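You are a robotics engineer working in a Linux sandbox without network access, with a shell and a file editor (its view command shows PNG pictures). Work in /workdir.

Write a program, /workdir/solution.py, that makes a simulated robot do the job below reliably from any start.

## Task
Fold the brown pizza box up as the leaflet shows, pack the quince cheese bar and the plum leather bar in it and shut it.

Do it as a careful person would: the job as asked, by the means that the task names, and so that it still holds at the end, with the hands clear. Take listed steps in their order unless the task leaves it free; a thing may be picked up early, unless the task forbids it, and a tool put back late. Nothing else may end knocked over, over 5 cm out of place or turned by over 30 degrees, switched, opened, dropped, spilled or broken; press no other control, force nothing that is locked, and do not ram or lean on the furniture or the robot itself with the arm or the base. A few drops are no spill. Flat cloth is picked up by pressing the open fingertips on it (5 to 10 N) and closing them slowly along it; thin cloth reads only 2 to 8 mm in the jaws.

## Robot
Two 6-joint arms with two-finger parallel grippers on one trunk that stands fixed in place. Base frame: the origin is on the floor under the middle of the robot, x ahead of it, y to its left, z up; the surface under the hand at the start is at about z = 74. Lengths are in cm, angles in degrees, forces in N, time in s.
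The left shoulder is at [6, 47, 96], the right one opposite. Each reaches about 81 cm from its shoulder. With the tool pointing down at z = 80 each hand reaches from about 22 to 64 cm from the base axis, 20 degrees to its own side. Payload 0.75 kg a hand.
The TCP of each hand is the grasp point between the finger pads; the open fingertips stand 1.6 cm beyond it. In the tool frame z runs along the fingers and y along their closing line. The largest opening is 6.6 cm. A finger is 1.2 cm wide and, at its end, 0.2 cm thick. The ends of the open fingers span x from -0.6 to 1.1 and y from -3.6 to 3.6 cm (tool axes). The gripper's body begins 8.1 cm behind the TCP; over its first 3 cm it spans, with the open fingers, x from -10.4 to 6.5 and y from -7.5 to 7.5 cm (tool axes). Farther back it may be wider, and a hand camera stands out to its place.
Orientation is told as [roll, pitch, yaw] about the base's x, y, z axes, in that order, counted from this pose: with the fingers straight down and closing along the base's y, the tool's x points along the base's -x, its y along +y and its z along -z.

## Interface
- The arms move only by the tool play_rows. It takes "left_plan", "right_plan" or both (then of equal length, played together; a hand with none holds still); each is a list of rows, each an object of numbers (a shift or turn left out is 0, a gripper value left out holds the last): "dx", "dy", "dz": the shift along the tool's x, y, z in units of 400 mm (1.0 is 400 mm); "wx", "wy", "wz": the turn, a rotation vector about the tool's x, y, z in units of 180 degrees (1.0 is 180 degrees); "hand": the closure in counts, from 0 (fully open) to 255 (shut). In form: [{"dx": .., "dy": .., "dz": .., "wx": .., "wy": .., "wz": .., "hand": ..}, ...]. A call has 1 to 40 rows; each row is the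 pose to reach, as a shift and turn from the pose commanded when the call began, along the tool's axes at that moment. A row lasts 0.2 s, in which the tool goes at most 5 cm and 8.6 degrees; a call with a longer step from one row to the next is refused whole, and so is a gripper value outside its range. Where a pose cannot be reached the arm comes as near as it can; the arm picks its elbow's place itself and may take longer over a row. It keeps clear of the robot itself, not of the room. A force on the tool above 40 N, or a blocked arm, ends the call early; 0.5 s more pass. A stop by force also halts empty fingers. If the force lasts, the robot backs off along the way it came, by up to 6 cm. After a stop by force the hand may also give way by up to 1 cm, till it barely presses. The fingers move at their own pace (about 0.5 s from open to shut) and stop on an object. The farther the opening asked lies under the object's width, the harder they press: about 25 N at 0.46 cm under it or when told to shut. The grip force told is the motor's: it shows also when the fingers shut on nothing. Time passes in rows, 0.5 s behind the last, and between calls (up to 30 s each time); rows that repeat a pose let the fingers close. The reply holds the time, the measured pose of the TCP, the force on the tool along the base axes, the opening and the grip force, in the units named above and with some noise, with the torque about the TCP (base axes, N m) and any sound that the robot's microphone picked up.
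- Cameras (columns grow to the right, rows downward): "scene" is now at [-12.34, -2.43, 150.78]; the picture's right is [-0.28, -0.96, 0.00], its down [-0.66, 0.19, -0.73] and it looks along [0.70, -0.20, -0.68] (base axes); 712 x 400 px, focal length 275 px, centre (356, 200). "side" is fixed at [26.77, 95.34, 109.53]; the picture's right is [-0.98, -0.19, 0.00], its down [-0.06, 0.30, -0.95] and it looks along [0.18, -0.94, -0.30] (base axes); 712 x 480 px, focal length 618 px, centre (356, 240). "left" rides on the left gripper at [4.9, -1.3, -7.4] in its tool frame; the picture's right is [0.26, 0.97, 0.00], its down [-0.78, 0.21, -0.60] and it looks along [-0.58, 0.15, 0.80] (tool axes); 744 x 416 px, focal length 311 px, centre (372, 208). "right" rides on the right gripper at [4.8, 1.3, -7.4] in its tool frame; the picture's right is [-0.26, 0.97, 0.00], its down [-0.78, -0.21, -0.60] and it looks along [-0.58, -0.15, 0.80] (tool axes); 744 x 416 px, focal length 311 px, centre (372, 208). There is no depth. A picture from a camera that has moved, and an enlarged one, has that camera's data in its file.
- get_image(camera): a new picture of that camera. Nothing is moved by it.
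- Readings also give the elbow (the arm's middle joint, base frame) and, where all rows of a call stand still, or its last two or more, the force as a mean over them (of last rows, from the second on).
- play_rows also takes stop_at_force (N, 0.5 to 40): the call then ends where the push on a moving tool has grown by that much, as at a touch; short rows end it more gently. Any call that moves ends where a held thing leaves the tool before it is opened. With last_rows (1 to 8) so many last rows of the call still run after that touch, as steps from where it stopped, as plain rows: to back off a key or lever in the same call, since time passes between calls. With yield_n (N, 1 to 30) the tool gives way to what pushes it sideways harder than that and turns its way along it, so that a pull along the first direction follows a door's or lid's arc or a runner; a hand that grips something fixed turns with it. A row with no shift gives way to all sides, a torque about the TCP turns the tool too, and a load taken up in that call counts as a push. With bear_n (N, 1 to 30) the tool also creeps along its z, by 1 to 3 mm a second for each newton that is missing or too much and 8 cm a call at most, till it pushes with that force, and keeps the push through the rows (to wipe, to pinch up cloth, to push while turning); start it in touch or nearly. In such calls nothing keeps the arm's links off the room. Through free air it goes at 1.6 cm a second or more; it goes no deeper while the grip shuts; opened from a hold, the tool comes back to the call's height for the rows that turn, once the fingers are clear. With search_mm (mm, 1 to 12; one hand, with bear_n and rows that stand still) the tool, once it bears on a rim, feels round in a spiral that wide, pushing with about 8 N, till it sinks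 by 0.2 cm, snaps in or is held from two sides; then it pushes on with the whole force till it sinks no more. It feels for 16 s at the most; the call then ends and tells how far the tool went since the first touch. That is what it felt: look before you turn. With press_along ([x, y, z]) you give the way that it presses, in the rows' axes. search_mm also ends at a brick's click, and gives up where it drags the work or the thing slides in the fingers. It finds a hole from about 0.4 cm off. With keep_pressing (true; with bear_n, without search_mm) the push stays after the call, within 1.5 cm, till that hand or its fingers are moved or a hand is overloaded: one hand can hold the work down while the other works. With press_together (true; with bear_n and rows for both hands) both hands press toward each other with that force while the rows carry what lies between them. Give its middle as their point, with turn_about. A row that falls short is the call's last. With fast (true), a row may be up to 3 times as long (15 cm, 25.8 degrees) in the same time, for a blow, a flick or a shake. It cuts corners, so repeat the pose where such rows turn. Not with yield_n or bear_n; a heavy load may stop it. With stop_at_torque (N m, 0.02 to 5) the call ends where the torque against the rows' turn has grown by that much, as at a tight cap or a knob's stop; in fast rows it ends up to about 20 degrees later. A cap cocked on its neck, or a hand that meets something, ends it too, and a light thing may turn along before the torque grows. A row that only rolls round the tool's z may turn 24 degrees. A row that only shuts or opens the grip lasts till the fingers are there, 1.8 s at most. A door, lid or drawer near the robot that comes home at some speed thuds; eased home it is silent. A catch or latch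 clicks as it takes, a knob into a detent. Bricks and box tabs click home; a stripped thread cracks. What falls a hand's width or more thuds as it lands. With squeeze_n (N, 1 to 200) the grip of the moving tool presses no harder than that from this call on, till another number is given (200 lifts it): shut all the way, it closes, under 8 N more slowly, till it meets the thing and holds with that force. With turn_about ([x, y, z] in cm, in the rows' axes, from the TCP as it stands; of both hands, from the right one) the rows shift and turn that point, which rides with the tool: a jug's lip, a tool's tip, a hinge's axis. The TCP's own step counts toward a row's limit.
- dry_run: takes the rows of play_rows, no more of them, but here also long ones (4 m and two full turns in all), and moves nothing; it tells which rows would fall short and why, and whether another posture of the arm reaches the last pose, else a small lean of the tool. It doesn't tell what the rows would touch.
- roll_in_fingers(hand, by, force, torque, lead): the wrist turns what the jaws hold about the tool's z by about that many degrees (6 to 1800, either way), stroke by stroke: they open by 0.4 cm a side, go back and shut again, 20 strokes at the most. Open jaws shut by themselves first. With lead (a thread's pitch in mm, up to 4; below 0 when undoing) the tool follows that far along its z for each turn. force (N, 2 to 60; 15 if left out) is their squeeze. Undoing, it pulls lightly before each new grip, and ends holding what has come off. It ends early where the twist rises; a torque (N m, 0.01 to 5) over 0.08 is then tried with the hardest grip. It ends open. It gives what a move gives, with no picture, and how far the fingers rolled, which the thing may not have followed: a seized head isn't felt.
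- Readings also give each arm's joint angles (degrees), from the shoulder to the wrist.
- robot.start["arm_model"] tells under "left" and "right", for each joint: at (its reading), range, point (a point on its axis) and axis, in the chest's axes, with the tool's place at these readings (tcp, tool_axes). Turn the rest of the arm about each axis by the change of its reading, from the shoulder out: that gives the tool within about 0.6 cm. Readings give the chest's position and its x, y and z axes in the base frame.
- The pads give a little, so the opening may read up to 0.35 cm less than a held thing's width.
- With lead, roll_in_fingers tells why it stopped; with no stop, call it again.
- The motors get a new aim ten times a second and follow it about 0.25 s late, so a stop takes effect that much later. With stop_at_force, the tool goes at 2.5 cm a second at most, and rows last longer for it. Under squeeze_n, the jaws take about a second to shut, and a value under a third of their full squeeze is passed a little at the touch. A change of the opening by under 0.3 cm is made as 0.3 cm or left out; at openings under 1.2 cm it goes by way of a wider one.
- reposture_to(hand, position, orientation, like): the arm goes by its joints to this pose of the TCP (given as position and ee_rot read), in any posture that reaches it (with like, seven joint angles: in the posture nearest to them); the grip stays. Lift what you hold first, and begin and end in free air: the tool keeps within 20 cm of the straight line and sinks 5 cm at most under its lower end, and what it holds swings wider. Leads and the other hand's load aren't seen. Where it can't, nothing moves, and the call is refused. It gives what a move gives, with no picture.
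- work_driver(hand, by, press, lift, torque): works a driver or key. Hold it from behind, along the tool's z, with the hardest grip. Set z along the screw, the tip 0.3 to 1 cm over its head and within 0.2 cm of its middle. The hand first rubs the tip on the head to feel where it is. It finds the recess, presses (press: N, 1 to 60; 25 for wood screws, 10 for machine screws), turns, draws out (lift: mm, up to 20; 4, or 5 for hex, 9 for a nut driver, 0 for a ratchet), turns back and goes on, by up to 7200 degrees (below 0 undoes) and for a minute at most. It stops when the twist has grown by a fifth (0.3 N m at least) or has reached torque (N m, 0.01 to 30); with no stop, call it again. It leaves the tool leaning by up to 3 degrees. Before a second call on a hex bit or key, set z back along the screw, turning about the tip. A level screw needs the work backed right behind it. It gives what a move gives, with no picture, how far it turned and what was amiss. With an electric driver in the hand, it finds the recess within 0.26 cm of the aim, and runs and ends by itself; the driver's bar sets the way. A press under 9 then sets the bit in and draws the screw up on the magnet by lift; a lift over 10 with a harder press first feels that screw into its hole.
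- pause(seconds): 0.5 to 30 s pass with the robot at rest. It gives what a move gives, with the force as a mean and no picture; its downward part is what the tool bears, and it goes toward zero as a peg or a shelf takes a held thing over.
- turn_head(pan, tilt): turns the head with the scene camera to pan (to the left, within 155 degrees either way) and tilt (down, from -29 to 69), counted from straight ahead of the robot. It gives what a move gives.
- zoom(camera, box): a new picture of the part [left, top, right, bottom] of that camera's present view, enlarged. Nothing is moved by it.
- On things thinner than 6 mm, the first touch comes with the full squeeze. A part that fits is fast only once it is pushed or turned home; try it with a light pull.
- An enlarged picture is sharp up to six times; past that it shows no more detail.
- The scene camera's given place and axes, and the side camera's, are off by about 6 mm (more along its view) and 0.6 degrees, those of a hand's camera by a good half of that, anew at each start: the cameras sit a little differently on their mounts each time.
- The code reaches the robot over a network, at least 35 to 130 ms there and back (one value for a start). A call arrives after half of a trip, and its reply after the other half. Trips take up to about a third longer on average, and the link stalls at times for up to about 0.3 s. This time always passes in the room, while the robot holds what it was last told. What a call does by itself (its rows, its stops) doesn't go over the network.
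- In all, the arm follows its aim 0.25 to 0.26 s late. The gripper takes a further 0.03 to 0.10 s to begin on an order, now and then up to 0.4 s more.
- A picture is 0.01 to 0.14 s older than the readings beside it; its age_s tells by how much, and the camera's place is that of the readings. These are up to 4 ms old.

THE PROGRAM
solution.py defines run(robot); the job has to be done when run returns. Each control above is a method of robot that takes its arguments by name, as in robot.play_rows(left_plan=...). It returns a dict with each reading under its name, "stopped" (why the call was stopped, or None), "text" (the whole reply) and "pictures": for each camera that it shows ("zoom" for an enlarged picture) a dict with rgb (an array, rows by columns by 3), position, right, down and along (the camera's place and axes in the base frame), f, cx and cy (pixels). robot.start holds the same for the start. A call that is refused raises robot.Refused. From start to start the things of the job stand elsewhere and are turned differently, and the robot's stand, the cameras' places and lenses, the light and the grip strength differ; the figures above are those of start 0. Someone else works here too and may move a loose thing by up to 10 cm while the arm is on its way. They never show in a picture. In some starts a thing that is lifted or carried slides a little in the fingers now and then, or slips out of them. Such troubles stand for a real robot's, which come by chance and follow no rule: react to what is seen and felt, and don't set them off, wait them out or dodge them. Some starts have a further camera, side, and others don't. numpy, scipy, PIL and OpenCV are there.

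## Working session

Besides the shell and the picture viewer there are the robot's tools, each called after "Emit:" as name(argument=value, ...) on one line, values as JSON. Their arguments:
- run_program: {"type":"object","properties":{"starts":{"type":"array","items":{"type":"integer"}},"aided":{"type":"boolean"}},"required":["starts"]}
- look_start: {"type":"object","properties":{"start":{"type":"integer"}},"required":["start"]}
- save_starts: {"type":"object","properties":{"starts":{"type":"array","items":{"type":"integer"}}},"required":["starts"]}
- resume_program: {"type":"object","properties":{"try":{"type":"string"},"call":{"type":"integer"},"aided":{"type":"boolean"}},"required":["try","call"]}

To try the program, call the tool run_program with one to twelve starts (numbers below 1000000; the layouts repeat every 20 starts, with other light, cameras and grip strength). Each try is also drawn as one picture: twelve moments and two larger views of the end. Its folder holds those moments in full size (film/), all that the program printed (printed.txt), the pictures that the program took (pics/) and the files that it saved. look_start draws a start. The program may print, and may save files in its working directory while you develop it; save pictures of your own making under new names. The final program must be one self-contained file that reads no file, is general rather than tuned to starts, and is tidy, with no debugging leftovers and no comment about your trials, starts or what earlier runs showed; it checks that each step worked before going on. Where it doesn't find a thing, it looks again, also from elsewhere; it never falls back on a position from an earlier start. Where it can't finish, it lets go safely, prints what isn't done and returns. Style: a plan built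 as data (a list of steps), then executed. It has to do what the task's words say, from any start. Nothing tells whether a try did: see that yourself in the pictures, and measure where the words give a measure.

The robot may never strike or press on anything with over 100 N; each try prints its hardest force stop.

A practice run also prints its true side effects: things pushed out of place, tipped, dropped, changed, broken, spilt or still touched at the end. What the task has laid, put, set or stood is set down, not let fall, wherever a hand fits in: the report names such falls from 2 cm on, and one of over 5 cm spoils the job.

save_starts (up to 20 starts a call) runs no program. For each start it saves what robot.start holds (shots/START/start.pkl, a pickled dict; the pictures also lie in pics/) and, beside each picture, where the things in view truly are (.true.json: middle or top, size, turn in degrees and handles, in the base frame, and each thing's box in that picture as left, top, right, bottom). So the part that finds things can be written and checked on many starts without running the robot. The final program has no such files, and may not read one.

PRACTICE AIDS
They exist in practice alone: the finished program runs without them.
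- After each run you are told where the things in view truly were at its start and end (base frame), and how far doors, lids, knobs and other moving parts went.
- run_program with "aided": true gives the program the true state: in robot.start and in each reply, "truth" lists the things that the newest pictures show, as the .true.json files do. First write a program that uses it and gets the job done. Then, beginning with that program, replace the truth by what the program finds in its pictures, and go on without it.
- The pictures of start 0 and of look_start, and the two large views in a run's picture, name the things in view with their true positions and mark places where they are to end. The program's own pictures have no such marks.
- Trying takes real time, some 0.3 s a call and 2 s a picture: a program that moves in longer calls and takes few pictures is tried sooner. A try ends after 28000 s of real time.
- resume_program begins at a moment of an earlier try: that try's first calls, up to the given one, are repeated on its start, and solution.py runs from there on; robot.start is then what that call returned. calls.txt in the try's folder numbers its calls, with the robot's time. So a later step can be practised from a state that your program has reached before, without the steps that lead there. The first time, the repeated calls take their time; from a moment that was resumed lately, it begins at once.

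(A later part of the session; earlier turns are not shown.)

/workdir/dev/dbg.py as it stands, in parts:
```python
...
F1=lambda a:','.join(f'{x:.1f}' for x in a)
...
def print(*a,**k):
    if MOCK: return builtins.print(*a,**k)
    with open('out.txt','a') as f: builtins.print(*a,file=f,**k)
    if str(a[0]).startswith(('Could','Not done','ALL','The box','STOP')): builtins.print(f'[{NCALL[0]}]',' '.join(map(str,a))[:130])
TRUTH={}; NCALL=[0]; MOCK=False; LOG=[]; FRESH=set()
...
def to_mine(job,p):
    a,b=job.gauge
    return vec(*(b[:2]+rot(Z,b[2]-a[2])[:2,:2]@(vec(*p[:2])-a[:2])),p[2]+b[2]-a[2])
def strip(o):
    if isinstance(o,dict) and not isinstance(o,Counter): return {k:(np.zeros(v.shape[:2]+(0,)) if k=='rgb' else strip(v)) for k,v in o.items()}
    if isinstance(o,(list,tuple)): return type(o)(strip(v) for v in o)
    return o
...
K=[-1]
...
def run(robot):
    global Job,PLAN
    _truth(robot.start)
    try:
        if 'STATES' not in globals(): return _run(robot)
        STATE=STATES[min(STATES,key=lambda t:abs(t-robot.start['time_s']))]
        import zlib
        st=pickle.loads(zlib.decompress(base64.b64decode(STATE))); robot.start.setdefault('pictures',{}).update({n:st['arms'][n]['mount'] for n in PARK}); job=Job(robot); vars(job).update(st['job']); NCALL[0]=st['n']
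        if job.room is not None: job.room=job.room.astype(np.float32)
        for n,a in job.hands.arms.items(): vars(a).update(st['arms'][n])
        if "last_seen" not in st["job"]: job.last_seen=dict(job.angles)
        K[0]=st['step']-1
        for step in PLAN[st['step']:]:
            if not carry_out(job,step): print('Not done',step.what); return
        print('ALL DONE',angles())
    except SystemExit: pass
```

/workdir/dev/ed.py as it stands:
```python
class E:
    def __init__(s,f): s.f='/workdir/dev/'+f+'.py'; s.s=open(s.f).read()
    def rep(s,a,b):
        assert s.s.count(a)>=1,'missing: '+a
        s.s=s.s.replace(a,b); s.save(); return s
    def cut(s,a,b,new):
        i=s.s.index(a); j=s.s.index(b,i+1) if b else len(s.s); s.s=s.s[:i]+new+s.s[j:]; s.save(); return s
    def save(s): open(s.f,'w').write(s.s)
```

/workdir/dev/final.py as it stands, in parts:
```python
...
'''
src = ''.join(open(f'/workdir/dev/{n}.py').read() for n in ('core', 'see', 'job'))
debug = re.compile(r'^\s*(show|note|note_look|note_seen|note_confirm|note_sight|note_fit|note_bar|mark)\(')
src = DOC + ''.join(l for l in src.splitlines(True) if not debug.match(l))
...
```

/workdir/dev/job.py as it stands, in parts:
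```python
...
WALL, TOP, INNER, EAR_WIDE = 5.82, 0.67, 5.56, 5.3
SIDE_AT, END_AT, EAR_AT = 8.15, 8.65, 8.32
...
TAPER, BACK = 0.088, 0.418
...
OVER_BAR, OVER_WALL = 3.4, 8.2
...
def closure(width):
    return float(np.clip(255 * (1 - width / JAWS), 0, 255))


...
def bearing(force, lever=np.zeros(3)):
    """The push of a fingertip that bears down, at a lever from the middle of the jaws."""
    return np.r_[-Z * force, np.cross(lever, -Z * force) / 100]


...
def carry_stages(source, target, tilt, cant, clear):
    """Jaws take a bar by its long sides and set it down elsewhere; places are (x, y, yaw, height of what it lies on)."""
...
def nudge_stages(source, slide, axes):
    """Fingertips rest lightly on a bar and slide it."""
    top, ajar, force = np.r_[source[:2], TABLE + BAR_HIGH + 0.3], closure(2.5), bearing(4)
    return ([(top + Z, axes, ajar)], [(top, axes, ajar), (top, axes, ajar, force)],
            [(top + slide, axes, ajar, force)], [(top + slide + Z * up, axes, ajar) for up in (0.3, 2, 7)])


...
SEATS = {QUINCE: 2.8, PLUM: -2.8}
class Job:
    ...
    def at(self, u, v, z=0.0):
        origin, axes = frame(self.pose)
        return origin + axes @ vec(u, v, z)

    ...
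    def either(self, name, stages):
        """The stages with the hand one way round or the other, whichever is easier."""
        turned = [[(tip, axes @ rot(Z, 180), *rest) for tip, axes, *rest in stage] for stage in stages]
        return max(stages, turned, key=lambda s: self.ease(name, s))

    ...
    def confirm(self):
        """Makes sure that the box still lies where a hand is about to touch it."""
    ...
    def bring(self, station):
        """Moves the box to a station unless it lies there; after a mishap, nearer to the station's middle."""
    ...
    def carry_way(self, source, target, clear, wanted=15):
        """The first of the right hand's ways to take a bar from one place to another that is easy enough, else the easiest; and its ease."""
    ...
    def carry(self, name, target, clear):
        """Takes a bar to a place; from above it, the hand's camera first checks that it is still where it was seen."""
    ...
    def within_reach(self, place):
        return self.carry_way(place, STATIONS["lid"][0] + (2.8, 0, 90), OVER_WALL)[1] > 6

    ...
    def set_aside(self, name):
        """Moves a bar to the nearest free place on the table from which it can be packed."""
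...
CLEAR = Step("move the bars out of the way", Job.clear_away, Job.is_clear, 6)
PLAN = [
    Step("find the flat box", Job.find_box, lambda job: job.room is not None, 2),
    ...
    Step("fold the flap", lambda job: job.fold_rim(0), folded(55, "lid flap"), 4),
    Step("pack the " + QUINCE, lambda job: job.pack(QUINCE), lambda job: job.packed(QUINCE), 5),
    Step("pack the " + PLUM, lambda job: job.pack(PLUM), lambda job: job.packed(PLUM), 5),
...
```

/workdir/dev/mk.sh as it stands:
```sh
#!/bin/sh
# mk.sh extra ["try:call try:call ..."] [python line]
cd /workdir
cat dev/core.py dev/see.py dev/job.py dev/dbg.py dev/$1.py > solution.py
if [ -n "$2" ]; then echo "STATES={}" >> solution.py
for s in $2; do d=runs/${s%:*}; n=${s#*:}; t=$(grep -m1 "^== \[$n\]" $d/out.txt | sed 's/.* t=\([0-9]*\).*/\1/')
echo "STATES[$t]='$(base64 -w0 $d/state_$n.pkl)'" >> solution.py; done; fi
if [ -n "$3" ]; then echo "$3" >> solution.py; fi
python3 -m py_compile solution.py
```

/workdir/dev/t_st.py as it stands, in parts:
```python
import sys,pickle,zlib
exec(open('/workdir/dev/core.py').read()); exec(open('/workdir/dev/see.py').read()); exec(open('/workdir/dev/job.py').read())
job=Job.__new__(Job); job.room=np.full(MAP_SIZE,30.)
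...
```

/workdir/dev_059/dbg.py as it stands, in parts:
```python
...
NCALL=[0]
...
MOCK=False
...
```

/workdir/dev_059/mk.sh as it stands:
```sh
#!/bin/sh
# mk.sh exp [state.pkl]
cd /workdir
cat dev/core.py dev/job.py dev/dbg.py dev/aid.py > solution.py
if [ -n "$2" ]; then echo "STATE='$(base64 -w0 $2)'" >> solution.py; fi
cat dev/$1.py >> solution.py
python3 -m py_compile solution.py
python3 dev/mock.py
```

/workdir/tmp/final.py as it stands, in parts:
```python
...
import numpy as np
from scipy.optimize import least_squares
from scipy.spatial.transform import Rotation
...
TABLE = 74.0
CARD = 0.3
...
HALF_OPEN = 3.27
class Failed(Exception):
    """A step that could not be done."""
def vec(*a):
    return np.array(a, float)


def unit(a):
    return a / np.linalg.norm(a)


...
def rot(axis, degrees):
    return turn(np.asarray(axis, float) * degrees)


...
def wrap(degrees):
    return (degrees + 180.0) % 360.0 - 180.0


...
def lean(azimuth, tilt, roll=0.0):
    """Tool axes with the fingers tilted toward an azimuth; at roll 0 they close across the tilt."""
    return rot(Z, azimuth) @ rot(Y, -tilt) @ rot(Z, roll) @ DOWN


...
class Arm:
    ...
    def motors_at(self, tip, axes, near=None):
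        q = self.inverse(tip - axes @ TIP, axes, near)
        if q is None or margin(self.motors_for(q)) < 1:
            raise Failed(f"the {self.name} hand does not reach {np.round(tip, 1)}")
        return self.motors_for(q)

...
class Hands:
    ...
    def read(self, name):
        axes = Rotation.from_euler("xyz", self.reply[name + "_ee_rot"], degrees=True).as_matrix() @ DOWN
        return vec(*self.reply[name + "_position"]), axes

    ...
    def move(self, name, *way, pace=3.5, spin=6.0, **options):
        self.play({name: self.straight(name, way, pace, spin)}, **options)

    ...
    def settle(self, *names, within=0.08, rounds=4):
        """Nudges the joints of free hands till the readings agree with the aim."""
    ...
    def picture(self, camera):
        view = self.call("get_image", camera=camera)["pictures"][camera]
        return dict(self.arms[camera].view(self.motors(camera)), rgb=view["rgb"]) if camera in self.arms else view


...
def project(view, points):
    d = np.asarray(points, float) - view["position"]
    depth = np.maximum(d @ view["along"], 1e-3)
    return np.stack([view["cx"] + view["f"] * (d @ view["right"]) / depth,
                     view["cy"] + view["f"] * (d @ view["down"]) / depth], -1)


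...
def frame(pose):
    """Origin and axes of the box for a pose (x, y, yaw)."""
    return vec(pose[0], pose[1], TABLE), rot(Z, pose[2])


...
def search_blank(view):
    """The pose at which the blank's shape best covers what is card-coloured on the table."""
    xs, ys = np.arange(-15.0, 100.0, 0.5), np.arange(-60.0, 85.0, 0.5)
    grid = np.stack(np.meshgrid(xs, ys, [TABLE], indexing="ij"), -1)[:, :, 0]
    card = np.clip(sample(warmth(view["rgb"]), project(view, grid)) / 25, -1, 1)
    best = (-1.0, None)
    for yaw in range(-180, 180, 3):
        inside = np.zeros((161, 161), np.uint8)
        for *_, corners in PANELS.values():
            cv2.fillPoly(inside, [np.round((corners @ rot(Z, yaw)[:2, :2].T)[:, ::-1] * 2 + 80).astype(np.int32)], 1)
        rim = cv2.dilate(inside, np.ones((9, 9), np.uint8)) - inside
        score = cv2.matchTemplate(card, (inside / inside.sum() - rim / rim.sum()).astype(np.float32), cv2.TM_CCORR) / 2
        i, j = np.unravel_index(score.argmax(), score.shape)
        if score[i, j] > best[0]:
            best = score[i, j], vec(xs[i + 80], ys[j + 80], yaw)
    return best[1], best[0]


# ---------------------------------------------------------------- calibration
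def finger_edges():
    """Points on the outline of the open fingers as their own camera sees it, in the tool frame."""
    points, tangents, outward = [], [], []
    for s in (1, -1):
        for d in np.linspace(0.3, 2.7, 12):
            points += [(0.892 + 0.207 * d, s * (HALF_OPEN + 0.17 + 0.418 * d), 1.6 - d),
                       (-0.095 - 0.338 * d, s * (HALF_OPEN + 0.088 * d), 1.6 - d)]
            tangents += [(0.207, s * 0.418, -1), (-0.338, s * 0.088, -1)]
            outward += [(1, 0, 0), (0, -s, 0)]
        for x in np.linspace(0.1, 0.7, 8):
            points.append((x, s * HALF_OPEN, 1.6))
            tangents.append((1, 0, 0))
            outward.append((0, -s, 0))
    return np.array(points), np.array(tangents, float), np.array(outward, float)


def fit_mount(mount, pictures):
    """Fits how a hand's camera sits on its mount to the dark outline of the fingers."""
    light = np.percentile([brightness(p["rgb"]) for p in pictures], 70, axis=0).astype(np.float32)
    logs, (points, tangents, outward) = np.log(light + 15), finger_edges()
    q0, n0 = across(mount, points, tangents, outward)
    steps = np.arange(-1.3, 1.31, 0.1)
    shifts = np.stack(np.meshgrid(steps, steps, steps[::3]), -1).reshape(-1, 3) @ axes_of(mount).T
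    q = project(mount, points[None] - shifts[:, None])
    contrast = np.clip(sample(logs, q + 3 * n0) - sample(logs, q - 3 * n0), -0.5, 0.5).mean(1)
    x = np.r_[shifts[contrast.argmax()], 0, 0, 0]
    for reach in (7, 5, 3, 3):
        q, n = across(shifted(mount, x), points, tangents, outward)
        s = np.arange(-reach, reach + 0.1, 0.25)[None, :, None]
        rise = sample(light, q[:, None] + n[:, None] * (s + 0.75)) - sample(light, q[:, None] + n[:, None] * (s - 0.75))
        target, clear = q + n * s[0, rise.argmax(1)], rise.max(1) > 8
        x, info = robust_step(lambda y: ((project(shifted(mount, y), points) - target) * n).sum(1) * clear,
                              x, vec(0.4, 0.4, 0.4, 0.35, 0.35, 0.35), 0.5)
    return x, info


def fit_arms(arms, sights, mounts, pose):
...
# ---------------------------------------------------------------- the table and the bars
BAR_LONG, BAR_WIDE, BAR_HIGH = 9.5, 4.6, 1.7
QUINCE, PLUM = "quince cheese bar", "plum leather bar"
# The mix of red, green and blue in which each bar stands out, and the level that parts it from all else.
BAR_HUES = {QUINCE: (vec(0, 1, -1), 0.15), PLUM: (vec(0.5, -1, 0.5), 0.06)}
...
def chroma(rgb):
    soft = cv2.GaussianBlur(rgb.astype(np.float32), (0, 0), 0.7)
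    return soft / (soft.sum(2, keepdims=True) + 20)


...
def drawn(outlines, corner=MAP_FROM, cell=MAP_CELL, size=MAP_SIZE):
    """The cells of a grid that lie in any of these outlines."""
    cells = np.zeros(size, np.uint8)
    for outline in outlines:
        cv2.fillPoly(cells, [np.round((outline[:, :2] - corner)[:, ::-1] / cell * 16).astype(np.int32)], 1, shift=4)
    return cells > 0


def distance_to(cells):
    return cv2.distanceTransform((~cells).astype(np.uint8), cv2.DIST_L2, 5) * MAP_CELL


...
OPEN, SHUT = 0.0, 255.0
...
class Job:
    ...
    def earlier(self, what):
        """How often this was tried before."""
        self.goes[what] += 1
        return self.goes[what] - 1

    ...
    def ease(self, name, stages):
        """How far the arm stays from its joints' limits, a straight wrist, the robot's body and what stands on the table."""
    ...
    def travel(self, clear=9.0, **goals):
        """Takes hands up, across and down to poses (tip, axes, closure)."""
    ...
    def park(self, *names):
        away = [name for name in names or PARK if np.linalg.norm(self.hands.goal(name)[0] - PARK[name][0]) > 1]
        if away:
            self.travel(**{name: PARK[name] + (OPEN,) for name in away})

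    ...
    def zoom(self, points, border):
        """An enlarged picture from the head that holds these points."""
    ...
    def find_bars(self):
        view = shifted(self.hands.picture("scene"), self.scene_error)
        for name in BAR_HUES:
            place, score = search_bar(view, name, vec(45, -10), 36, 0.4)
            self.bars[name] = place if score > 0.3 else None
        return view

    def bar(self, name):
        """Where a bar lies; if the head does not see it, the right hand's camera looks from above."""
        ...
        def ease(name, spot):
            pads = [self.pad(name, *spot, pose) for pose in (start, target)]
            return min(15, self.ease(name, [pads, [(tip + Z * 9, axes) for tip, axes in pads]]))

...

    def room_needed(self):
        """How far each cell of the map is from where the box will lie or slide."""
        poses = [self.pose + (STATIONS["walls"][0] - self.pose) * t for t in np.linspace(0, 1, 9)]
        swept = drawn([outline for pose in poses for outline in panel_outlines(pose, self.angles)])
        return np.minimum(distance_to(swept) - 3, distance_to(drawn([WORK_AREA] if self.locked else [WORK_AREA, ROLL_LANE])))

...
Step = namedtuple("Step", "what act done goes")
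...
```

```bash
cd /workdir && cat > tmp/e1.py <<'EOF'
import sys; sys.path.insert(0,'/workdir/dev')
from ed import E
E('core').rep("from scipy.optimize import least_squares","from scipy.optimize import differential_evolution, least_squares")
s=E('see')
s.rep('''BAR_LONG, BAR_WIDE, BAR_HIGH = 9.5, 4.6, 1.7
''','''BAR_SIZE = BAR_LONG, BAR_WIDE, BAR_HIGH = vec(9.5, 4.6, 1.7)
BAR_CORNERS = np.array(list(product((-0.5, 0.5), repeat=3))) * BAR_SIZE
''')
s.rep('''    return best[1], best[0]


# ---------------------------------------------------------------- the folds''','''    return best[1], best[0]


def bar_frame(place):
    """Middle and axes of a bar that lies anyhow, at a place (x, y, yaw, height of its middle, pitch, roll)."""
    return vec(place[0], place[1], TABLE + place[3]), Rotation.from_euler("ZYX", place[[2, 4, 5]], degrees=True).as_matrix()


def bar_corners(place):
    middle, axes = bar_frame(place)
    return middle + BAR_CORNERS @ axes.T


def bar_outline(view, name, middle):
    """The convex outline of what has a bar's colour in a picture, around a point."""
    mix, level = BAR_HUES[name]
    hue, around = chroma(view["rgb"]) @ mix.astype(np.float32), np.zeros(view["rgb"].shape[:2], np.uint8)
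    cv2.fillConvexPoly(around, cv2.convexHull(project(view, middle + np.sign(BAR_CORNERS) * (9, 9, 3)).astype(np.int32)), 1)
    level = max(level, 0.6 * np.percentile(hue[around > 0], 99))
    return cv2.convexHull(cv2.findNonZero(cv2.morphologyEx(around * (hue > level), cv2.MORPH_OPEN, np.ones((5, 5), np.uint8))))


def fit_bar(views, name, middle):
    """The place at which a bar covers its colour in all these pictures and little else; and how well it does."""
    outlines = [(view, bar_outline(view, name, middle)) for view in views]
    outlines = [(view, outline.astype(np.float32), cv2.contourArea(outline)) for view, outline in outlines if outline is not None]
    if len(outlines) < 2:
        raise Failed(f"the {name} is not where it was")

    def misfit(place):
        corners, total = bar_corners(place), 0.0
        for view, outline, area in outlines:
            shape = cv2.convexHull(project(view, corners).astype(np.float32))
            shared, whole = cv2.intersectConvexConvex(shape, outline)[0], cv2.contourArea(shape)
            total += (area - shared + 0.3 * (whole - shared)) / max(area, whole)
        return total / len(outlines) + 0.1 * max(0.0, TABLE - corners[:, 2].min())

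    bounds = [(middle[0] - 7, middle[0] + 7), (middle[1] - 7, middle[1] + 7), (-180, 180), (0.8, 7.5), (0, 80), (-90, 90)]
    best = differential_evolution(misfit, bounds, popsize=12, maxiter=120, tol=0.003, seed=0, polish=False)
    return best.x, best.fun


# ---------------------------------------------------------------- the folds''')
j=E('job')
j.rep('''    def room_needed(self):''','''    def examine(self, name):
        """Measures how a bar lies in, on or beside the box, with the head and from three sides with the right hand's camera."""
        middle = np.r_[self.bar(name)[:2], TABLE + 3]
        self.park()
        views = [self.zoom(middle[None], 14)]
        poses = [(middle + axes @ vec(3.8, 0.8, -11.3), axes, OPEN) for axes in (lean(45, 8, roll) for roll in range(0, 360, 20))]
        poses = sorted((pose for pose in poses if self.ease("right", [[pose]]) > 8), key=lambda pose: self.hands.arms["right"].motors_at(*pose[:2])[5])
        for pose in poses[::len(poses) // 3 + 1]:
            self.travel(clear=12, right=pose)
            views.append(self.hands.picture("right"))
        place, misfit = fit_bar(views, name, middle)
        note_lie(self, name, views, middle, place, misfit)
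        if misfit > 0.3:
            raise Failed(f"the {name} does not look as it should")
        return place

    def room_needed(self):''')
EOF
python3 tmp/e1.py
cat >> dev/dbg.py <<'EOF'
def note_lie(job,name,views,middle,place,misfit):
    t=TRUTH.get(name); tr=None
    if t and hasattr(job,'gauge'): p=to_mine(job,(*t['centre'][:2],t['yaw']+90)); tr=np.r_[p,t['centre'][2]-74,t.get('tilt',0)]
    builtins.print(f'[{NCALL[0]}] lie',name[:4],len(views),F1(place),f'{misfit:.3f}','true',F1(tr) if tr is not None else '')
    if not MOCK: pickle.dump(dict(name=name,views=views,middle=middle,true=tr,pose=job.pose),open(f'lie_{NCALL[0]}.pkl','wb'))
EOF
python3 - <<'EOF'
s=open('/workdir/dev/dbg.py').read()
s=s.replace("        K[0]=st['step']-1\n","        st['step']=globals().get('STEP',st['step']); K[0]=st['step']-1\n")
open('/workdir/dev/dbg.py','w').write(s)
s=open('/workdir/dev/final.py').read()
s=s.replace("note_bar|mark","note_bar|note_lie|mark")
open('/workdir/dev/final.py','w').write(s)
EOF
cat > dev/z2.py <<'EOF'

def _ex(job):
    job.find_bars()
    for n in (QUINCE,PLUM): job.examine(n); job.park()
PLAN=[Step('ex',_ex,lambda job: job.earlier('ex')>0,1)]; STEP=0
EOF
sh dev/mk.sh z2 "097_start77:615"; tail -2 runs/097_start77/calls.txt;  tail -2 runs/098_start77/calls.txt; grep "^== " runs/09[78]_start77/out.txt | cut -c1-80
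```

```text
614 1152.7 s zoom
615 1154.4 s get_image
616 1154.0 s zoom
617 1155.8 s get_image
runs/097_start77/out.txt:== [578] pack the quince cheese bar t=1091 | FFE=90 FLW
runs/097_start77/out.txt:== [593] pack the plum leather bar t=1114 | BW=9 FBE=91
runs/097_start77/out.txt:== [615] shut the lid t=1153 | BW=9 FBE=91 FFE=90 FLW=9
runs/098_start77/out.txt:== [578] pack the quince cheese bar t=1091 | FBE=91 FLW
runs/098_start77/out.txt:== [593] pack the plum leather bar t=1113 | BW=9 FBE=91
runs/098_start77/out.txt:== [617] shut the lid t=1154 | BW=10 FBE=91 FLW=95 FaS=
```

Emit:
resume_program(try="097_start77", call=615, aided=true)

```text
start 77: the program ran to its end; ended at 1191 s after 18 calls; force stops 0; side effects: quince bar was dropped, not set down; quince cheese bar was let fall 6 cm into its place; plum leather bar was let fall 2 cm into its place; picture: runs/099_start77/film.png
truly, at the start (base frame, cm): brown pizza box middle [30.2, 8.2, 74.1], turned 9.0 degrees; quince cheese bar middle [28.9, -15.8, 74.8], turned -88.0 degrees; brown pizza box inside top [30.2, 8.4, 74.3], turned 9.0 degrees; plum leather bar middle [44.4, -15.1, 74.8], turned 90.0 degrees; brown pizza box right side middle [41.1, 10.0, 74.1], turned to -0.0 degrees (shut 90.0, open 0.0); brown pizza box back wall middle [28.3, 19.6, 74.1], turned to -0.0 degrees (shut 90.0, open 0.0); brown pizza box right back ear middle [39.3, 21.1, 74.1], turned to 0.0 degrees (shut 90.0, open 0.0); brown pizza box inner wall middle [33.1, -9.6, 74.1], turned to -0.0 degrees (shut 90.0, open 0.0); brown pizza box wall top middle [32.6, -6.4, 74.1], turned to -0.0 degrees (shut 90.0, open 0.0); brown pizza box front wall middle [32.0, -3.2, 74.1], turned to -0.0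 degrees (shut 90.0, open 0.0); brown pizza box left side middle [19.3, 6.4, 74.1], turned to -0.0 degrees (shut 90.0, open 0.0); brown pizza box right front ear middle [42.9, -1.1, 74.1], turned to -0.0 degrees (shut 90.0, open 0.0); brown pizza box left back ear middle [17.5, 17.6, 74.1], turned to 0.0 degrees (shut 90.0, open 0.0); brown pizza box left front ear middle [21.1, -4.7, 74.1], turned to -0.0 degrees (shut 90.0, open 0.0); brown pizza box lid middle [26.6, 30.5, 74.1], turned to 0.0 degrees (shut 90.0, open 0.0); brown pizza box right lid wing middle [36.3, 32.5, 74.1], turned to 0.0 degrees (shut 90.0, open 0.0)
truly, at the end (base frame, cm): brown pizza box middle [35.0, -12.6, 74.1], turned 6.0 degrees; quince cheese bar middle [48.1, -12.0, 74.8], turned -176.0 degrees; brown pizza box inside top [34.9, -12.4, 74.3], turned 6.0 degrees; plum leather bar middle [34.1, -23.9, 78.3], turned 6.0 degrees; brown pizza box wall top middle [35.8, -20.9, 80.0], turned to 83.3 degrees (shut 90.0, open 0.0); brown pizza box lid flap middle [31.9, 18.1, 79.8], turned to 74.5 degrees (shut 90.0, open 0.0); brown pizza box front wall middle [35.8, -21.2, 77.1], turned to 89.6 degrees (shut 90.0, open 0.0); brown pizza box inner wall middle [35.7, -20.5, 77.2], turned to 95.9 degrees (shut 90.0, open 0.0); brown pizza box left side middle [26.8, -13.4, 77.1], turned to 89.5 degrees (shut 90.0, open 0.0); brown pizza box right lid wing middle [40.2, 10.6, 78.5], turned to 94.8 degrees (shut 90.0, open 0.0); brown pizza box left lid wing middle [25.2, 9.1, 78.5], turned to 92.9 degrees (shut 90.0, open 0.0); brown pizza box lid middle [32.7, 9.8, 76.3], turned to -1.3 degrees (shut 90.0, open 0.0); brown pizza box right side middle [43.1, -11.7, 77.1], turned to 89.7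 degrees (shut 90.0, open 0.0); pizza box leaflet middle [63.3, 35.4, 87.3], turned -74.0 degrees; brown pizza box left back ear middle [28.9, -4.9, 77.1], turned to 91.2 degrees (shut 90.0, open 0.0); brown pizza box right back ear middle [39.3, -3.8, 77.1], turned to 91.1 degrees (shut 90.0, open 0.0)
truly, parts that move: brown pizza box right side turns from 90 (shut) to 0 (open) degrees: -0 at the start, -0 to 89.7 on the way, 89.7 at the end; brown pizza box back wall turns from 90 (shut) to 0 (open) degrees: -0 at the start, -0 to 9.4 on the way, 9.4 at the end; brown pizza box right back ear turns from 90 (shut) to 0 (open) degrees: 0 at the start, 0 to 91.1 on the way, 91.1 at the end; brown pizza box inner wall turns from 90 (shut) to 0 (open) degrees: -0 at the start, -0 to 96.8 on the way, 95.9 at the end; brown pizza box wall top turns from 90 (shut) to 0 (open) degrees: -0 at the start, -0 to 83.7 on the way, 83.3 at the end; brown pizza box front wall turns from 90 (shut) to 0 (open) degrees: -0 at the start, -0 to 90 on the way, 89.6 at the end; brown pizza box left side turns from 90 (shut) to 0 (open) degrees: -0 at the start, -0 to 89.5 on the way, 89.5 at the end; brown pizza box right front ear turns from 90 (shut) to 0 (open) degrees: -0 at the start, -0 to -0 on the way, -0 at the end
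[623] lie quin 4 48.5,-11.6,94.3,0.9,0.0,0.0 0.046 true 48.5,-11.6,-85.7,0.8,180.0
[631] lie plum 4 34.5,-23.5,-83.4,4.3,52.2,0.0 0.025 true 34.6,-23.6,96.3,4.3,53.0
[633] ALL DONE | BW=9 FBE=91 FLW=95 FaS=90 FW=90 IW=96 LF=74 NBE=91 NLW=93 NS=90 WT=83 @35.0,-12.6 6 t0
```

```bash
cd /workdir && cat > tmp/e2.py <<'EOF'
import sys; sys.path.insert(0,'/workdir/dev')
from ed import E
j=E('job')
j.rep('''OPEN, SHUT = 0.0, 255.0
''','''FINGERS = np.array([(x, side * (HALF_OPEN + 0.2 + BACK * deep), -deep) for x in (-1, 1) for side in (-1, 1) for deep in np.arange(0, 7, 0.5)])
OPEN, SHUT = 0.0, 255.0
''')
j.cut('def carry_stages','    low, ajar, far','''def carry_stages(source, target, tilt, cant, clear, pitch=0.0):
    """Jaws take a bar by its long sides and set it down elsewhere, turned back by its pitch; places are (x, y, yaw, height of what it lies on)."""
    def pose(place, high, grip):
        axes = rot(Z, place[2]) @ rot(X, cant) @ lean(0, tilt if place is target else tilt - pitch)
        return vec(place[0], place[1], TABLE + high), axes, grip

''')
j.cut('def nudge_stages','    return ([(top + Z','''def nudge_stages(middle, high, slide, axes):
    """Fingertips rest lightly on a bar and slide it."""
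    top, ajar, force = np.r_[middle[:2], TABLE + high], closure(2.5), bearing(4)
''')
j.rep('''SEATS = {QUINCE: 2.8, PLUM: -2.8}
''','''SEATS = {QUINCE: 2.8, PLUM: -2.8}
# Where in the box each bar may lie: below the rim, clear of the lid's wings and flap, and the first one clear of the second's seat.
BERTHS = {QUINCE: (vec(-1, -7.4, -1), vec(7.5, 7.9, 5.4)), PLUM: (vec(-7.5, -7.4, -1), vec(7.5, 7.9, 5.4))}
''')
j.rep('''    def expect(self, angles):''','''    def in_box(self, points):
        origin, axes = frame(self.pose)
        return (points - origin) @ axes

    def expect(self, angles):''')
j.rep('''        self.confirm()
        (above, take, lift, across, lower, leave), _ = self.carry_way(self.bar(name), target, clear, wanted)
''','''        self.take_along(name, self.carry_way(self.bar(name), target, clear, wanted)[0])

    def take_along(self, name, stages):
        h, (above, take, lift, across, lower, leave) = self.hands, stages
        self.confirm()
''')
j.cut('''                ways = [nudge_stages''','''        raise Failed(f"the {name} is out of reach")''','''                ways = [nudge_stages(source, BAR_HIGH + 0.3, slide, lean(azimuth, tilt)) for tilt in (15, 30, 45) for azimuth in range(0, 360, 20)]
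                return self.slide(self.easiest(ways))
''')
j.rep('''    def nudge(self, name, others):''','''    def easiest(self, ways):
        return max(ways, key=lambda way: min(12, self.ease("right", way)))

    def slide(self, stages):
        h, (above, press, pull, leave) = self.hands, stages
        self.travel(clear=12, right=above[0])
        h.settle("right")
        h.move("right", *press, pace=0.4)
        h.move("right", *pull, *leave, pace=0.8)

    def nudge(self, name, others):''')
j.rep('''        h, source = self.hands, self.bar(name)
        free = (distance_to(drawn(others''','''        source = self.bar(name)
        free = (distance_to(drawn(others''')
ex=j.s[j.s.index('    def examine(self'):j.s.index('    def room_needed')]
j.rep(ex,'')
j.cut('    def pack(self, name):','    # ------------------------------------------------------------ the lid\n','''    def seat(self, name):
        return np.r_[self.at(SEATS[name], 0.3)[:2], self.pose[2] + 90]

    def beyond_walls(self, points):
        return np.abs(self.in_box(points)[..., :2]).max(-1) - SIDE_AT

    def fingers_fit(self, tip, axes):
        points = tip + FINGERS @ axes.T
        gaps = self.beyond_walls(points[points[:, 2] < TABLE + WALL + 0.6])
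        return (gaps > 0.9).all() or (gaps < -0.6).all()

'''+ex+'''    def recover(self, name):
        """Takes a fallen bar to its seat; where the jaws cannot grip it, the fingertips slide it away from the wall instead."""
        place, seat = self.fallen[name], self.seat(name)
        (middle, axes), source, (pitch, roll) = bar_frame(place), place[:4] - (0, 0, 0, BAR_HIGH / 2), place[4:]
        inside = self.beyond_walls(middle) < 0
        crowded = inside and name == PLUM and place[3] < 3.2
        ways = [self.either("right", carry_stages(source, np.r_[seat + (0, 0, turned), CARD], tilt, 0, OVER_WALL + 3, min(pitch, tilt + 15)))
                for tilt in sorted((0, 12, 24), key=lambda tilt: abs(tilt - pitch)) for turned in (0, 180)]
        ways = [way for way in ways if self.fingers_fit(*way[1][0][:2])]
        if ways and abs(roll) < 25 and not crowded:
            way = self.easiest(ways)
            self.travel(clear=12, right=way[0][1])
            self.hands.settle("right", within=0.15)
            self.take_along(name, way)
        else:
            slide = unit((self.at(SEATS[name] * crowded, 0) - middle) * (1, 1, 0)) * (3 if inside else -6)
            high = place[3] + 1 / (2 * np.abs(axes[2]) / BAR_SIZE).max()
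            self.slide(self.either("right", nudge_stages(middle, high, slide, lean(place[2] + 90, 0))))

    def pack(self, name):
        if name in self.fallen:
            return self.recover(name)
        self.bring("lid")
        if self.within_reach(self.bar(name)):
            self.carry(name, self.seat(name), OVER_WALL)
        else:
            self.set_aside(name)

    def packed(self, name):
        """A bar that is neither plainly on its seat nor well away from the box has fallen on its way, and is looked at closely."""
        self.find_bars()
        place, self.fallen = self.bar(name), {}
        off = place - self.seat(name)
        if np.linalg.norm(off[:2]) < 1.4 and abs(wrap(2 * off[2])) < 24:
            return True
        if self.beyond_walls(np.r_[place[:2], TABLE]) > 7.5:
            return False
        self.fallen[name] = self.examine(name)
        corners, (low, high) = self.in_box(bar_corners(self.fallen[name])), BERTHS[name]
        return ((low < corners) & (corners < high)).all()

''')
j.rep("self.pose, self.bars = None, {}","self.pose, self.bars, self.fallen = None, {}, {}")
j.rep("lambda job: job.packed(QUINCE), 5)","lambda job: job.packed(QUINCE), 7)")
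j.rep("lambda job: job.packed(PLUM), 5)","lambda job: job.packed(PLUM), 7)")
EOF
python3 tmp/e2.py && python3 dev/final.py tmp/chk.py && grep -n '"pack the\|"shut the' dev/job.py && python3 - <<'EOF'
import re
s=open('/workdir/dev/job.py').read()
P=s[s.index('PLAN = ['):]; print([l.strip()[:22] for l in P.split('\n')[1:19]].index('Step("pack the " + QUI'))
EOF
sh dev/mk.sh z1 "097_start77:615" "STEP=15"
```

```text
unused global _
undefined set() 1904 lines
1052:    Step("pack the " + QUINCE, lambda job: job.pack(QUINCE), lambda job: job.packed(QUINCE), 7),
1053:    Step("pack the " + PLUM, lambda job: job.pack(PLUM), lambda job: job.packed(PLUM), 7),
1054:    Step("shut the lid", Job.shut_lid, folded(85, "back wall", "lid"), 4),
15
```

Emit:
resume_program(try="097_start77", call=615, aided=true)

```text
start 77: the program ran to its end; ended at 1313 s after 80 calls; force stops 0; side effects: none; picture: runs/100_start77/film.png
truly, at the start (base frame, cm): brown pizza box middle [30.2, 8.2, 74.1], turned 9.0 degrees; quince cheese bar middle [28.9, -15.8, 74.8], turned -88.0 degrees; brown pizza box inside top [30.2, 8.4, 74.3], turned 9.0 degrees; plum leather bar middle [44.4, -15.1, 74.8], turned 90.0 degrees; brown pizza box right side middle [41.1, 10.0, 74.1], turned to -0.0 degrees (shut 90.0, open 0.0); brown pizza box back wall middle [28.3, 19.6, 74.1], turned to -0.0 degrees (shut 90.0, open 0.0); brown pizza box right back ear middle [39.3, 21.1, 74.1], turned to 0.0 degrees (shut 90.0, open 0.0); brown pizza box inner wall middle [33.1, -9.6, 74.1], turned to -0.0 degrees (shut 90.0, open 0.0); brown pizza box wall top middle [32.6, -6.4, 74.1], turned to -0.0 degrees (shut 90.0, open 0.0); brown pizza box front wall middle [32.0,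 -3.2, 74.1], turned to -0.0 degrees (shut 90.0, open 0.0); brown pizza box left side middle [19.3, 6.4, 74.1], turned to -0.0 degrees (shut 90.0, open 0.0); brown pizza box right front ear middle [42.9, -1.1, 74.1], turned to -0.0 degrees (shut 90.0, open 0.0); brown pizza box left back ear middle [17.5, 17.6, 74.1], turned to 0.0 degrees (shut 90.0, open 0.0); brown pizza box left front ear middle [21.1, -4.7, 74.1], turned to -0.0 degrees (shut 90.0, open 0.0); brown pizza box lid middle [26.6, 30.5, 74.1], turned to 0.0 degrees (shut 90.0, open 0.0); brown pizza box right lid wing middle [36.3, 32.5, 74.1], turned to 0.0 degrees (shut 90.0, open 0.0)
truly, at the end (base frame, cm): brown pizza box middle [35.2, -12.7, 74.1], turned 5.0 degrees; quince cheese bar middle [38.3, -12.3, 75.1], turned -178.0 degrees; plum leather bar middle [32.3, -12.4, 75.1], turned 5.0 degrees; brown pizza box wall top middle [35.9, -21.0, 80.0], turned to 83.4 degrees (shut 90.0, open 0.0); brown pizza box front wall middle [35.9, -21.3, 77.1], turned to 89.6 degrees (shut 90.0, open 0.0); brown pizza box inner wall middle [35.9, -20.6, 77.2], turned to 95.8 degrees (shut 90.0, open 0.0); brown pizza box lid flap middle [35.8, -20.2, 77.3], turned to 87.2 degrees (shut 90.0, open 0.0); brown pizza box lid middle [35.1, -12.0, 79.9], turned to 92.7 degrees (shut 90.0, open 0.0); brown pizza box left lid wing middle [27.6, -13.0, 77.6], turned to 92.3 degrees (shut 90.0, open 0.0); brown pizza box left side middle [27.0, -13.4, 77.1], turned to 89.6 degrees (shut 90.0, open 0.0); brown pizza box right lid wing middle [42.6, -11.6, 77.6], turned to 94.3 degrees (shut 90.0, open 0.0); pizza box leaflet middle [63.3, 35.4, 87.3], turned -74.0 degrees; brown pizza box right side middle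 [43.3, -11.9, 77.1], turned to 89.6 degrees (shut 90.0, open 0.0); brown pizza box left back ear middle [29.2, -4.9, 77.1], turned to 90.4 degrees (shut 90.0, open 0.0); brown pizza box back wall middle [34.4, -3.9, 77.1], turned to 87.9 degrees (shut 90.0, open 0.0); brown pizza box right back ear middle [39.6, -3.9, 77.1], turned to 89.6 degrees (shut 90.0, open 0.0)
truly, parts that move: brown pizza box right side turns from 90 (shut) to 0 (open) degrees: -0 at the start, -0 to 89.7 on the way, 89.6 at the end; brown pizza box back wall turns from 90 (shut) to 0 (open) degrees: -0 at the start, -0 to 90.4 on the way, 87.9 at the end; brown pizza box right back ear turns from 90 (shut) to 0 (open) degrees: 0 at the start, 0 to 91.1 on the way, 89.6 at the end; brown pizza box inner wall turns from 90 (shut) to 0 (open) degrees: -0 at the start, -0 to 96.4 on the way, 95.8 at the end; brown pizza box wall top turns from 90 (shut) to 0 (open) degrees: -0 at the start, -0 to 84 on the way, 83.4 at the end; brown pizza box front wall turns from 90 (shut) to 0 (open) degrees: -0 at the start, -0 to 90 on the way, 89.6 at the end; brown pizza box left side turns from 90 (shut) to 0 (open) degrees: -0 at the start, -0 to 89.6 on the way, 89.6 at the end; brown pizza box right front ear turns from 90 (shut) to 0 (open) degrees: -0 at the start, -0 to -0 on the way, -0 at the end
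[623] lie quin 4 48.5,-11.6,94.6,0.9,0.0,0.0 0.047 true 48.5,-11.6,-85.7,0.8,180.0
[623] quin uv 13.1,-0.9 z 0.8 yaw 178 tilt 180 fresh
[631] quin uv 13.1,-0.9 z 0.8 yaw 178 tilt 180 old
[645] quin uv 2.6,0.2 z 1.1 yaw 179 tilt 180 fresh
[653] lie plum 4 34.5,-23.5,-83.1,4.3,52.4,-0.0 0.025 true 34.6,-23.6,96.3,4.3,53.0
[653] plum uv -2.1,-11.3 z 4.3 yaw 0 tilt 53 fresh
[667] plum uv -2.9,0.4 z 1.1 yaw -0 tilt 0 fresh
[695] ALL DONE | BW=88 FBE=90 FLW=94 FaS=90 FW=90 IW=96 L=93 LF=87 NBE=90 NLW=92 NS=90 WT=83 @35.2,-12.7 5 t0
```

```bash
cd /workdir && printf 'def run(robot):\n    robot.pause(seconds=1)\n' > solution.py
```

```text
(no output)
```

Emit:
resume_program(try="096_start99", call=666)

```text
start 99: the program ran to its end; ended at 1249 s after 1 calls; force stops 0; side effects: none; picture: runs/101_start99/film.png
truly, at the start (base frame, cm): brown pizza box middle [37.9, 13.7, 74.1], turned 21.0 degrees; quince cheese bar middle [34.3, -14.8, 74.8], turned 27.0 degrees; brown pizza box inside top [37.9, 13.8, 74.3], turned 21.0 degrees; plum leather bar middle [51.9, -11.3, 74.8], turned 68.0 degrees; brown pizza box left front ear middle [31.7, -0.8, 74.1], turned to -0.0 degrees (shut 90.0, open 0.0); brown pizza box inner wall middle [44.4, -3.1, 74.1], turned to -0.0 degrees (shut 90.0, open 0.0); brown pizza box wall top middle [43.2, -0.1, 74.1], turned to -0.0 degrees (shut 90.0, open 0.0); brown pizza box front wall middle [42.1, 2.9, 74.1], turned to -0.0 degrees (shut 90.0, open 0.0); brown pizza box left side middle [27.6, 9.7, 74.1], turned to -0.0 degrees (shut 90.0, open 0.0); brown pizza box left back ear middle [23.6, 20.2, 74.1], turned to 0.0 degrees (shut 90.0, open 0.0); brown pizza box back wall middle [33.8,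 24.5, 74.1], turned to -0.0 degrees (shut 90.0, open 0.0); brown pizza box right front ear middle [52.3, 7.1, 74.1], turned to -0.0 degrees (shut 90.0, open 0.0); brown pizza box left lid wing middle [20.4, 31.6, 74.1], turned to 0.0 degrees (shut 90.0, open 0.0); brown pizza box right side middle [48.3, 17.7, 74.1], turned to -0.0 degrees (shut 90.0, open 0.0); brown pizza box lid middle [29.8, 34.8, 74.1], turned to -0.0 degrees (shut 90.0, open 0.0); brown pizza box right back ear middle [44.2, 28.2, 74.1], turned to 0.0 degrees (shut 90.0, open 0.0)
truly, at the end (base frame, cm): brown pizza box middle [35.6, -11.7, 74.1], turned 6.0 degrees; quince cheese bar middle [38.3, -11.1, 75.1], turned 8.0 degrees; brown pizza box inside top [35.5, -11.6, 74.3], turned 6.0 degrees; plum leather bar middle [47.1, -13.8, 74.8], turned 2.0 degrees; brown pizza box wall top middle [36.5, -20.0, 80.0], turned to 81.7 degrees (shut 90.0, open 0.0); brown pizza box left front ear middle [31.3, -20.6, 77.1], turned to 89.6 degrees (shut 90.0, open 0.0); brown pizza box lid flap middle [32.1, 19.1, 79.9], turned to 70.0 degrees (shut 90.0, open 0.0); brown pizza box front wall middle [36.5, -20.4, 77.1], turned to 89.6 degrees (shut 90.0, open 0.0); brown pizza box inner wall middle [36.5, -19.7, 77.2], turned to 97.5 degrees (shut 90.0, open 0.0); brown pizza box right front ear middle [41.7, -19.4, 77.1], turned to 89.6 degrees (shut 90.0, open 0.0); brown pizza box left side middle [27.4, -12.7, 77.1], turned to 88.9 degrees (shut 90.0, open 0.0); brown pizza box left lid wing middle [25.7, 9.8, 78.6], turned to 98.2 degrees (shut 90.0, open 0.0); brown pizza box right lid wing middle [40.6, 11.4, 78.6], turned to 93.5 degrees (shut 90.0, open 0.0); brown pizza box lid middle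 [33.1, 10.6, 76.3], turned to -1.4 degrees (shut 90.0, open 0.0); brown pizza box right side middle [43.7, -10.8, 77.1], turned to 89.3 degrees (shut 90.0, open 0.0); brown pizza box left back ear middle [29.4, -4.1, 77.1], turned to 91.6 degrees (shut 90.0, open 0.0)
truly, parts that move: brown pizza box left front ear turns from 90 (shut) to 0 (open) degrees: -0 at the start, -28.7 to 172 on the way, 89.6 at the end; brown pizza box inner wall turns from 90 (shut) to 0 (open) degrees: -0 at the start, -0 to 110.1 on the way, 97.5 at the end; brown pizza box wall top turns from 90 (shut) to 0 (open) degrees: -0 at the start, -0.3 to 97.1 on the way, 81.7 at the end; brown pizza box front wall turns from 90 (shut) to 0 (open) degrees: -0 at the start, -1.8 to 90.5 on the way, 89.6 at the end; brown pizza box left side turns from 90 (shut) to 0 (open) degrees: -0 at the start, -0 to 149.7 on the way, 88.9 at the end; brown pizza box left back ear turns from 90 (shut) to 0 (open) degrees: 0 at the start, -28.9 to 172 on the way, 91.6 at the end; brown pizza box back wall turns from 90 (shut) to 0 (open) degrees: -0 at the start, -2.4 to 12.7 on the way, 9.7 at the end; brown pizza box right front ear turns from 90 (shut) to 0 (open) degrees: -0 at the start, -42.9 to 172 on the way, 89.6 at the end
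```

```bash
cd /workdir && cp tmp/final_a.py solution.py
```

```text
(no output)
```

```bash
cd /workdir && md5sum solution.py tmp/final_a.py && grep -n "def recover\|def examine\|def take_along" dev/job.py && sh dev/mk.sh z1 "098_start77:617" "STEP=15"
```

```text
129e3b83c06319e7c90897dd6f7acc5d  solution.py
129e3b83c06319e7c90897dd6f7acc5d  tmp/final_a.py
805:    def take_along(self, name, stages):
889:    def examine(self, name):
905:    def recover(self, name):
```

Emit:
resume_program(try="098_start77", call=617, aided=true)

```text
start 77: the program ran to its end; ended at 1267 s after 53 calls; force stops 0; side effects: quince bar was dropped, not set down; quince cheese bar was let fall 7 cm into its place; picture: runs/102_start77/film.png
truly, at the start (base frame, cm): brown pizza box middle [30.2, 8.2, 74.1], turned 9.0 degrees; quince cheese bar middle [28.9, -15.8, 74.8], turned -88.0 degrees; brown pizza box inside top [30.2, 8.4, 74.3], turned 9.0 degrees; plum leather bar middle [44.4, -15.1, 74.8], turned 90.0 degrees; brown pizza box right side middle [41.1, 10.0, 74.1], turned to -0.0 degrees (shut 90.0, open 0.0); brown pizza box back wall middle [28.3, 19.6, 74.1], turned to -0.0 degrees (shut 90.0, open 0.0); brown pizza box right back ear middle [39.3, 21.1, 74.1], turned to 0.0 degrees (shut 90.0, open 0.0); brown pizza box inner wall middle [33.1, -9.6, 74.1], turned to -0.0 degrees (shut 90.0, open 0.0); brown pizza box wall top middle [32.6, -6.4, 74.1], turned to -0.0 degrees (shut 90.0, open 0.0); brown pizza box front wall middle [32.0, -3.2, 74.1], turned to -0.0 degrees (shut 90.0, open 0.0); brown pizza box left side middle [19.3, 6.4, 74.1], turned to -0.0 degrees (shut 90.0, open 0.0); brown pizza box right front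 ear middle [42.9, -1.1, 74.1], turned to -0.0 degrees (shut 90.0, open 0.0); brown pizza box left back ear middle [17.5, 17.6, 74.1], turned to 0.0 degrees (shut 90.0, open 0.0); brown pizza box left front ear middle [21.1, -4.7, 74.1], turned to -0.0 degrees (shut 90.0, open 0.0); brown pizza box lid middle [26.6, 30.5, 74.1], turned to 0.0 degrees (shut 90.0, open 0.0); brown pizza box right lid wing middle [36.3, 32.5, 74.1], turned to 0.0 degrees (shut 90.0, open 0.0)
truly, at the end (base frame, cm): brown pizza box middle [35.3, -12.8, 74.1], turned 5.0 degrees; quince cheese bar middle [39.0, -12.8, 75.1], turned -174.0 degrees; plum leather bar middle [32.5, -13.3, 75.1], turned 5.0 degrees; brown pizza box wall top middle [36.0, -21.1, 80.0], turned to 83.1 degrees (shut 90.0, open 0.0); brown pizza box front wall middle [36.0, -21.5, 77.1], turned to 89.6 degrees (shut 90.0, open 0.0); brown pizza box inner wall middle [36.0, -20.8, 77.2], turned to 96.1 degrees (shut 90.0, open 0.0); brown pizza box lid flap middle [35.9, -20.3, 77.5], turned to 87.6 degrees (shut 90.0, open 0.0); brown pizza box lid middle [35.2, -12.1, 79.9], turned to 92.3 degrees (shut 90.0, open 0.0); brown pizza box left lid wing middle [27.7, -13.1, 77.7], turned to 92.3 degrees (shut 90.0, open 0.0); brown pizza box left side middle [27.1, -13.5, 77.1], turned to 89.6 degrees (shut 90.0, open 0.0); brown pizza box right lid wing middle [42.7, -11.8, 77.7], turned to 94.3 degrees (shut 90.0, open 0.0); brown pizza box right side middle [43.4, -12.1, 77.1], turned to 89.6 degrees (shut 90.0, open 0.0); pizza box leaflet middle [63.3, 35.4, 87.3], turned -74.0 degrees; brown pizza box left back ear middle [29.3, -5.0, 77.1], turned to 90.2 degrees (shut 90.0, open 0.0); brown pizza box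 back wall middle [34.5, -4.1, 77.1], turned to 87.9 degrees (shut 90.0, open 0.0); brown pizza box right back ear middle [39.7, -4.0, 77.1], turned to 89.6 degrees (shut 90.0, open 0.0)
truly, parts that move: brown pizza box right side turns from 90 (shut) to 0 (open) degrees: -0 at the start, -0 to 89.6 on the way, 89.6 at the end; brown pizza box back wall turns from 90 (shut) to 0 (open) degrees: -0 at the start, -0 to 90.4 on the way, 87.9 at the end; brown pizza box right back ear turns from 90 (shut) to 0 (open) degrees: 0 at the start, 0 to 91.1 on the way, 89.6 at the end; brown pizza box inner wall turns from 90 (shut) to 0 (open) degrees: -0 at the start, -0 to 96.9 on the way, 96.1 at the end; brown pizza box wall top turns from 90 (shut) to 0 (open) degrees: -0 at the start, -0 to 83.8 on the way, 83.1 at the end; brown pizza box front wall turns from 90 (shut) to 0 (open) degrees: -0 at the start, -0 to 90.2 on the way, 89.6 at the end; brown pizza box left side turns from 90 (shut) to 0 (open) degrees: -0 at the start, -0 to 89.6 on the way, 89.6 at the end; brown pizza box right front ear turns from 90 (shut) to 0 (open) degrees: -0 at the start, -0 to 89.6 on the way, 89.6 at the end
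[625] lie quin 4 39.2,-12.1,97.5,1.2,0.0,-0.3 0.014 true 39.2,-12.2,-82.7,1.1,180.0
[625] quin uv 3.6,-0.3 z 1.1 yaw -179 tilt 180 fresh
[634] lie plum 4 33.9,-18.5,95.1,4.4,55.3,-1.0 0.028 true 33.8,-18.5,96.3,4.7,55.0
[634] plum uv -2.4,-6.0 z 4.7 yaw -0 tilt 55 fresh
[646] plum uv -2.8,-0.2 z 1.1 yaw 0 tilt 0 fresh
[670] ALL DONE | BW=88 FBE=91 FFE=90 FLW=94 FaS=90 FW=90 IW=96 L=92 LF=88 NBE=90 NFE=90 NLW=92 NS=90 WT=83 @35.3,-12.8 5 t0
```

```bash
cd /workdir && sh dev/mk.sh z1 "092_start77:577" "DROPS={QUINCE:[(0.5,0,25)],PLUM:[(-5.5,0,0)]}"
```

```text
(no output)
```

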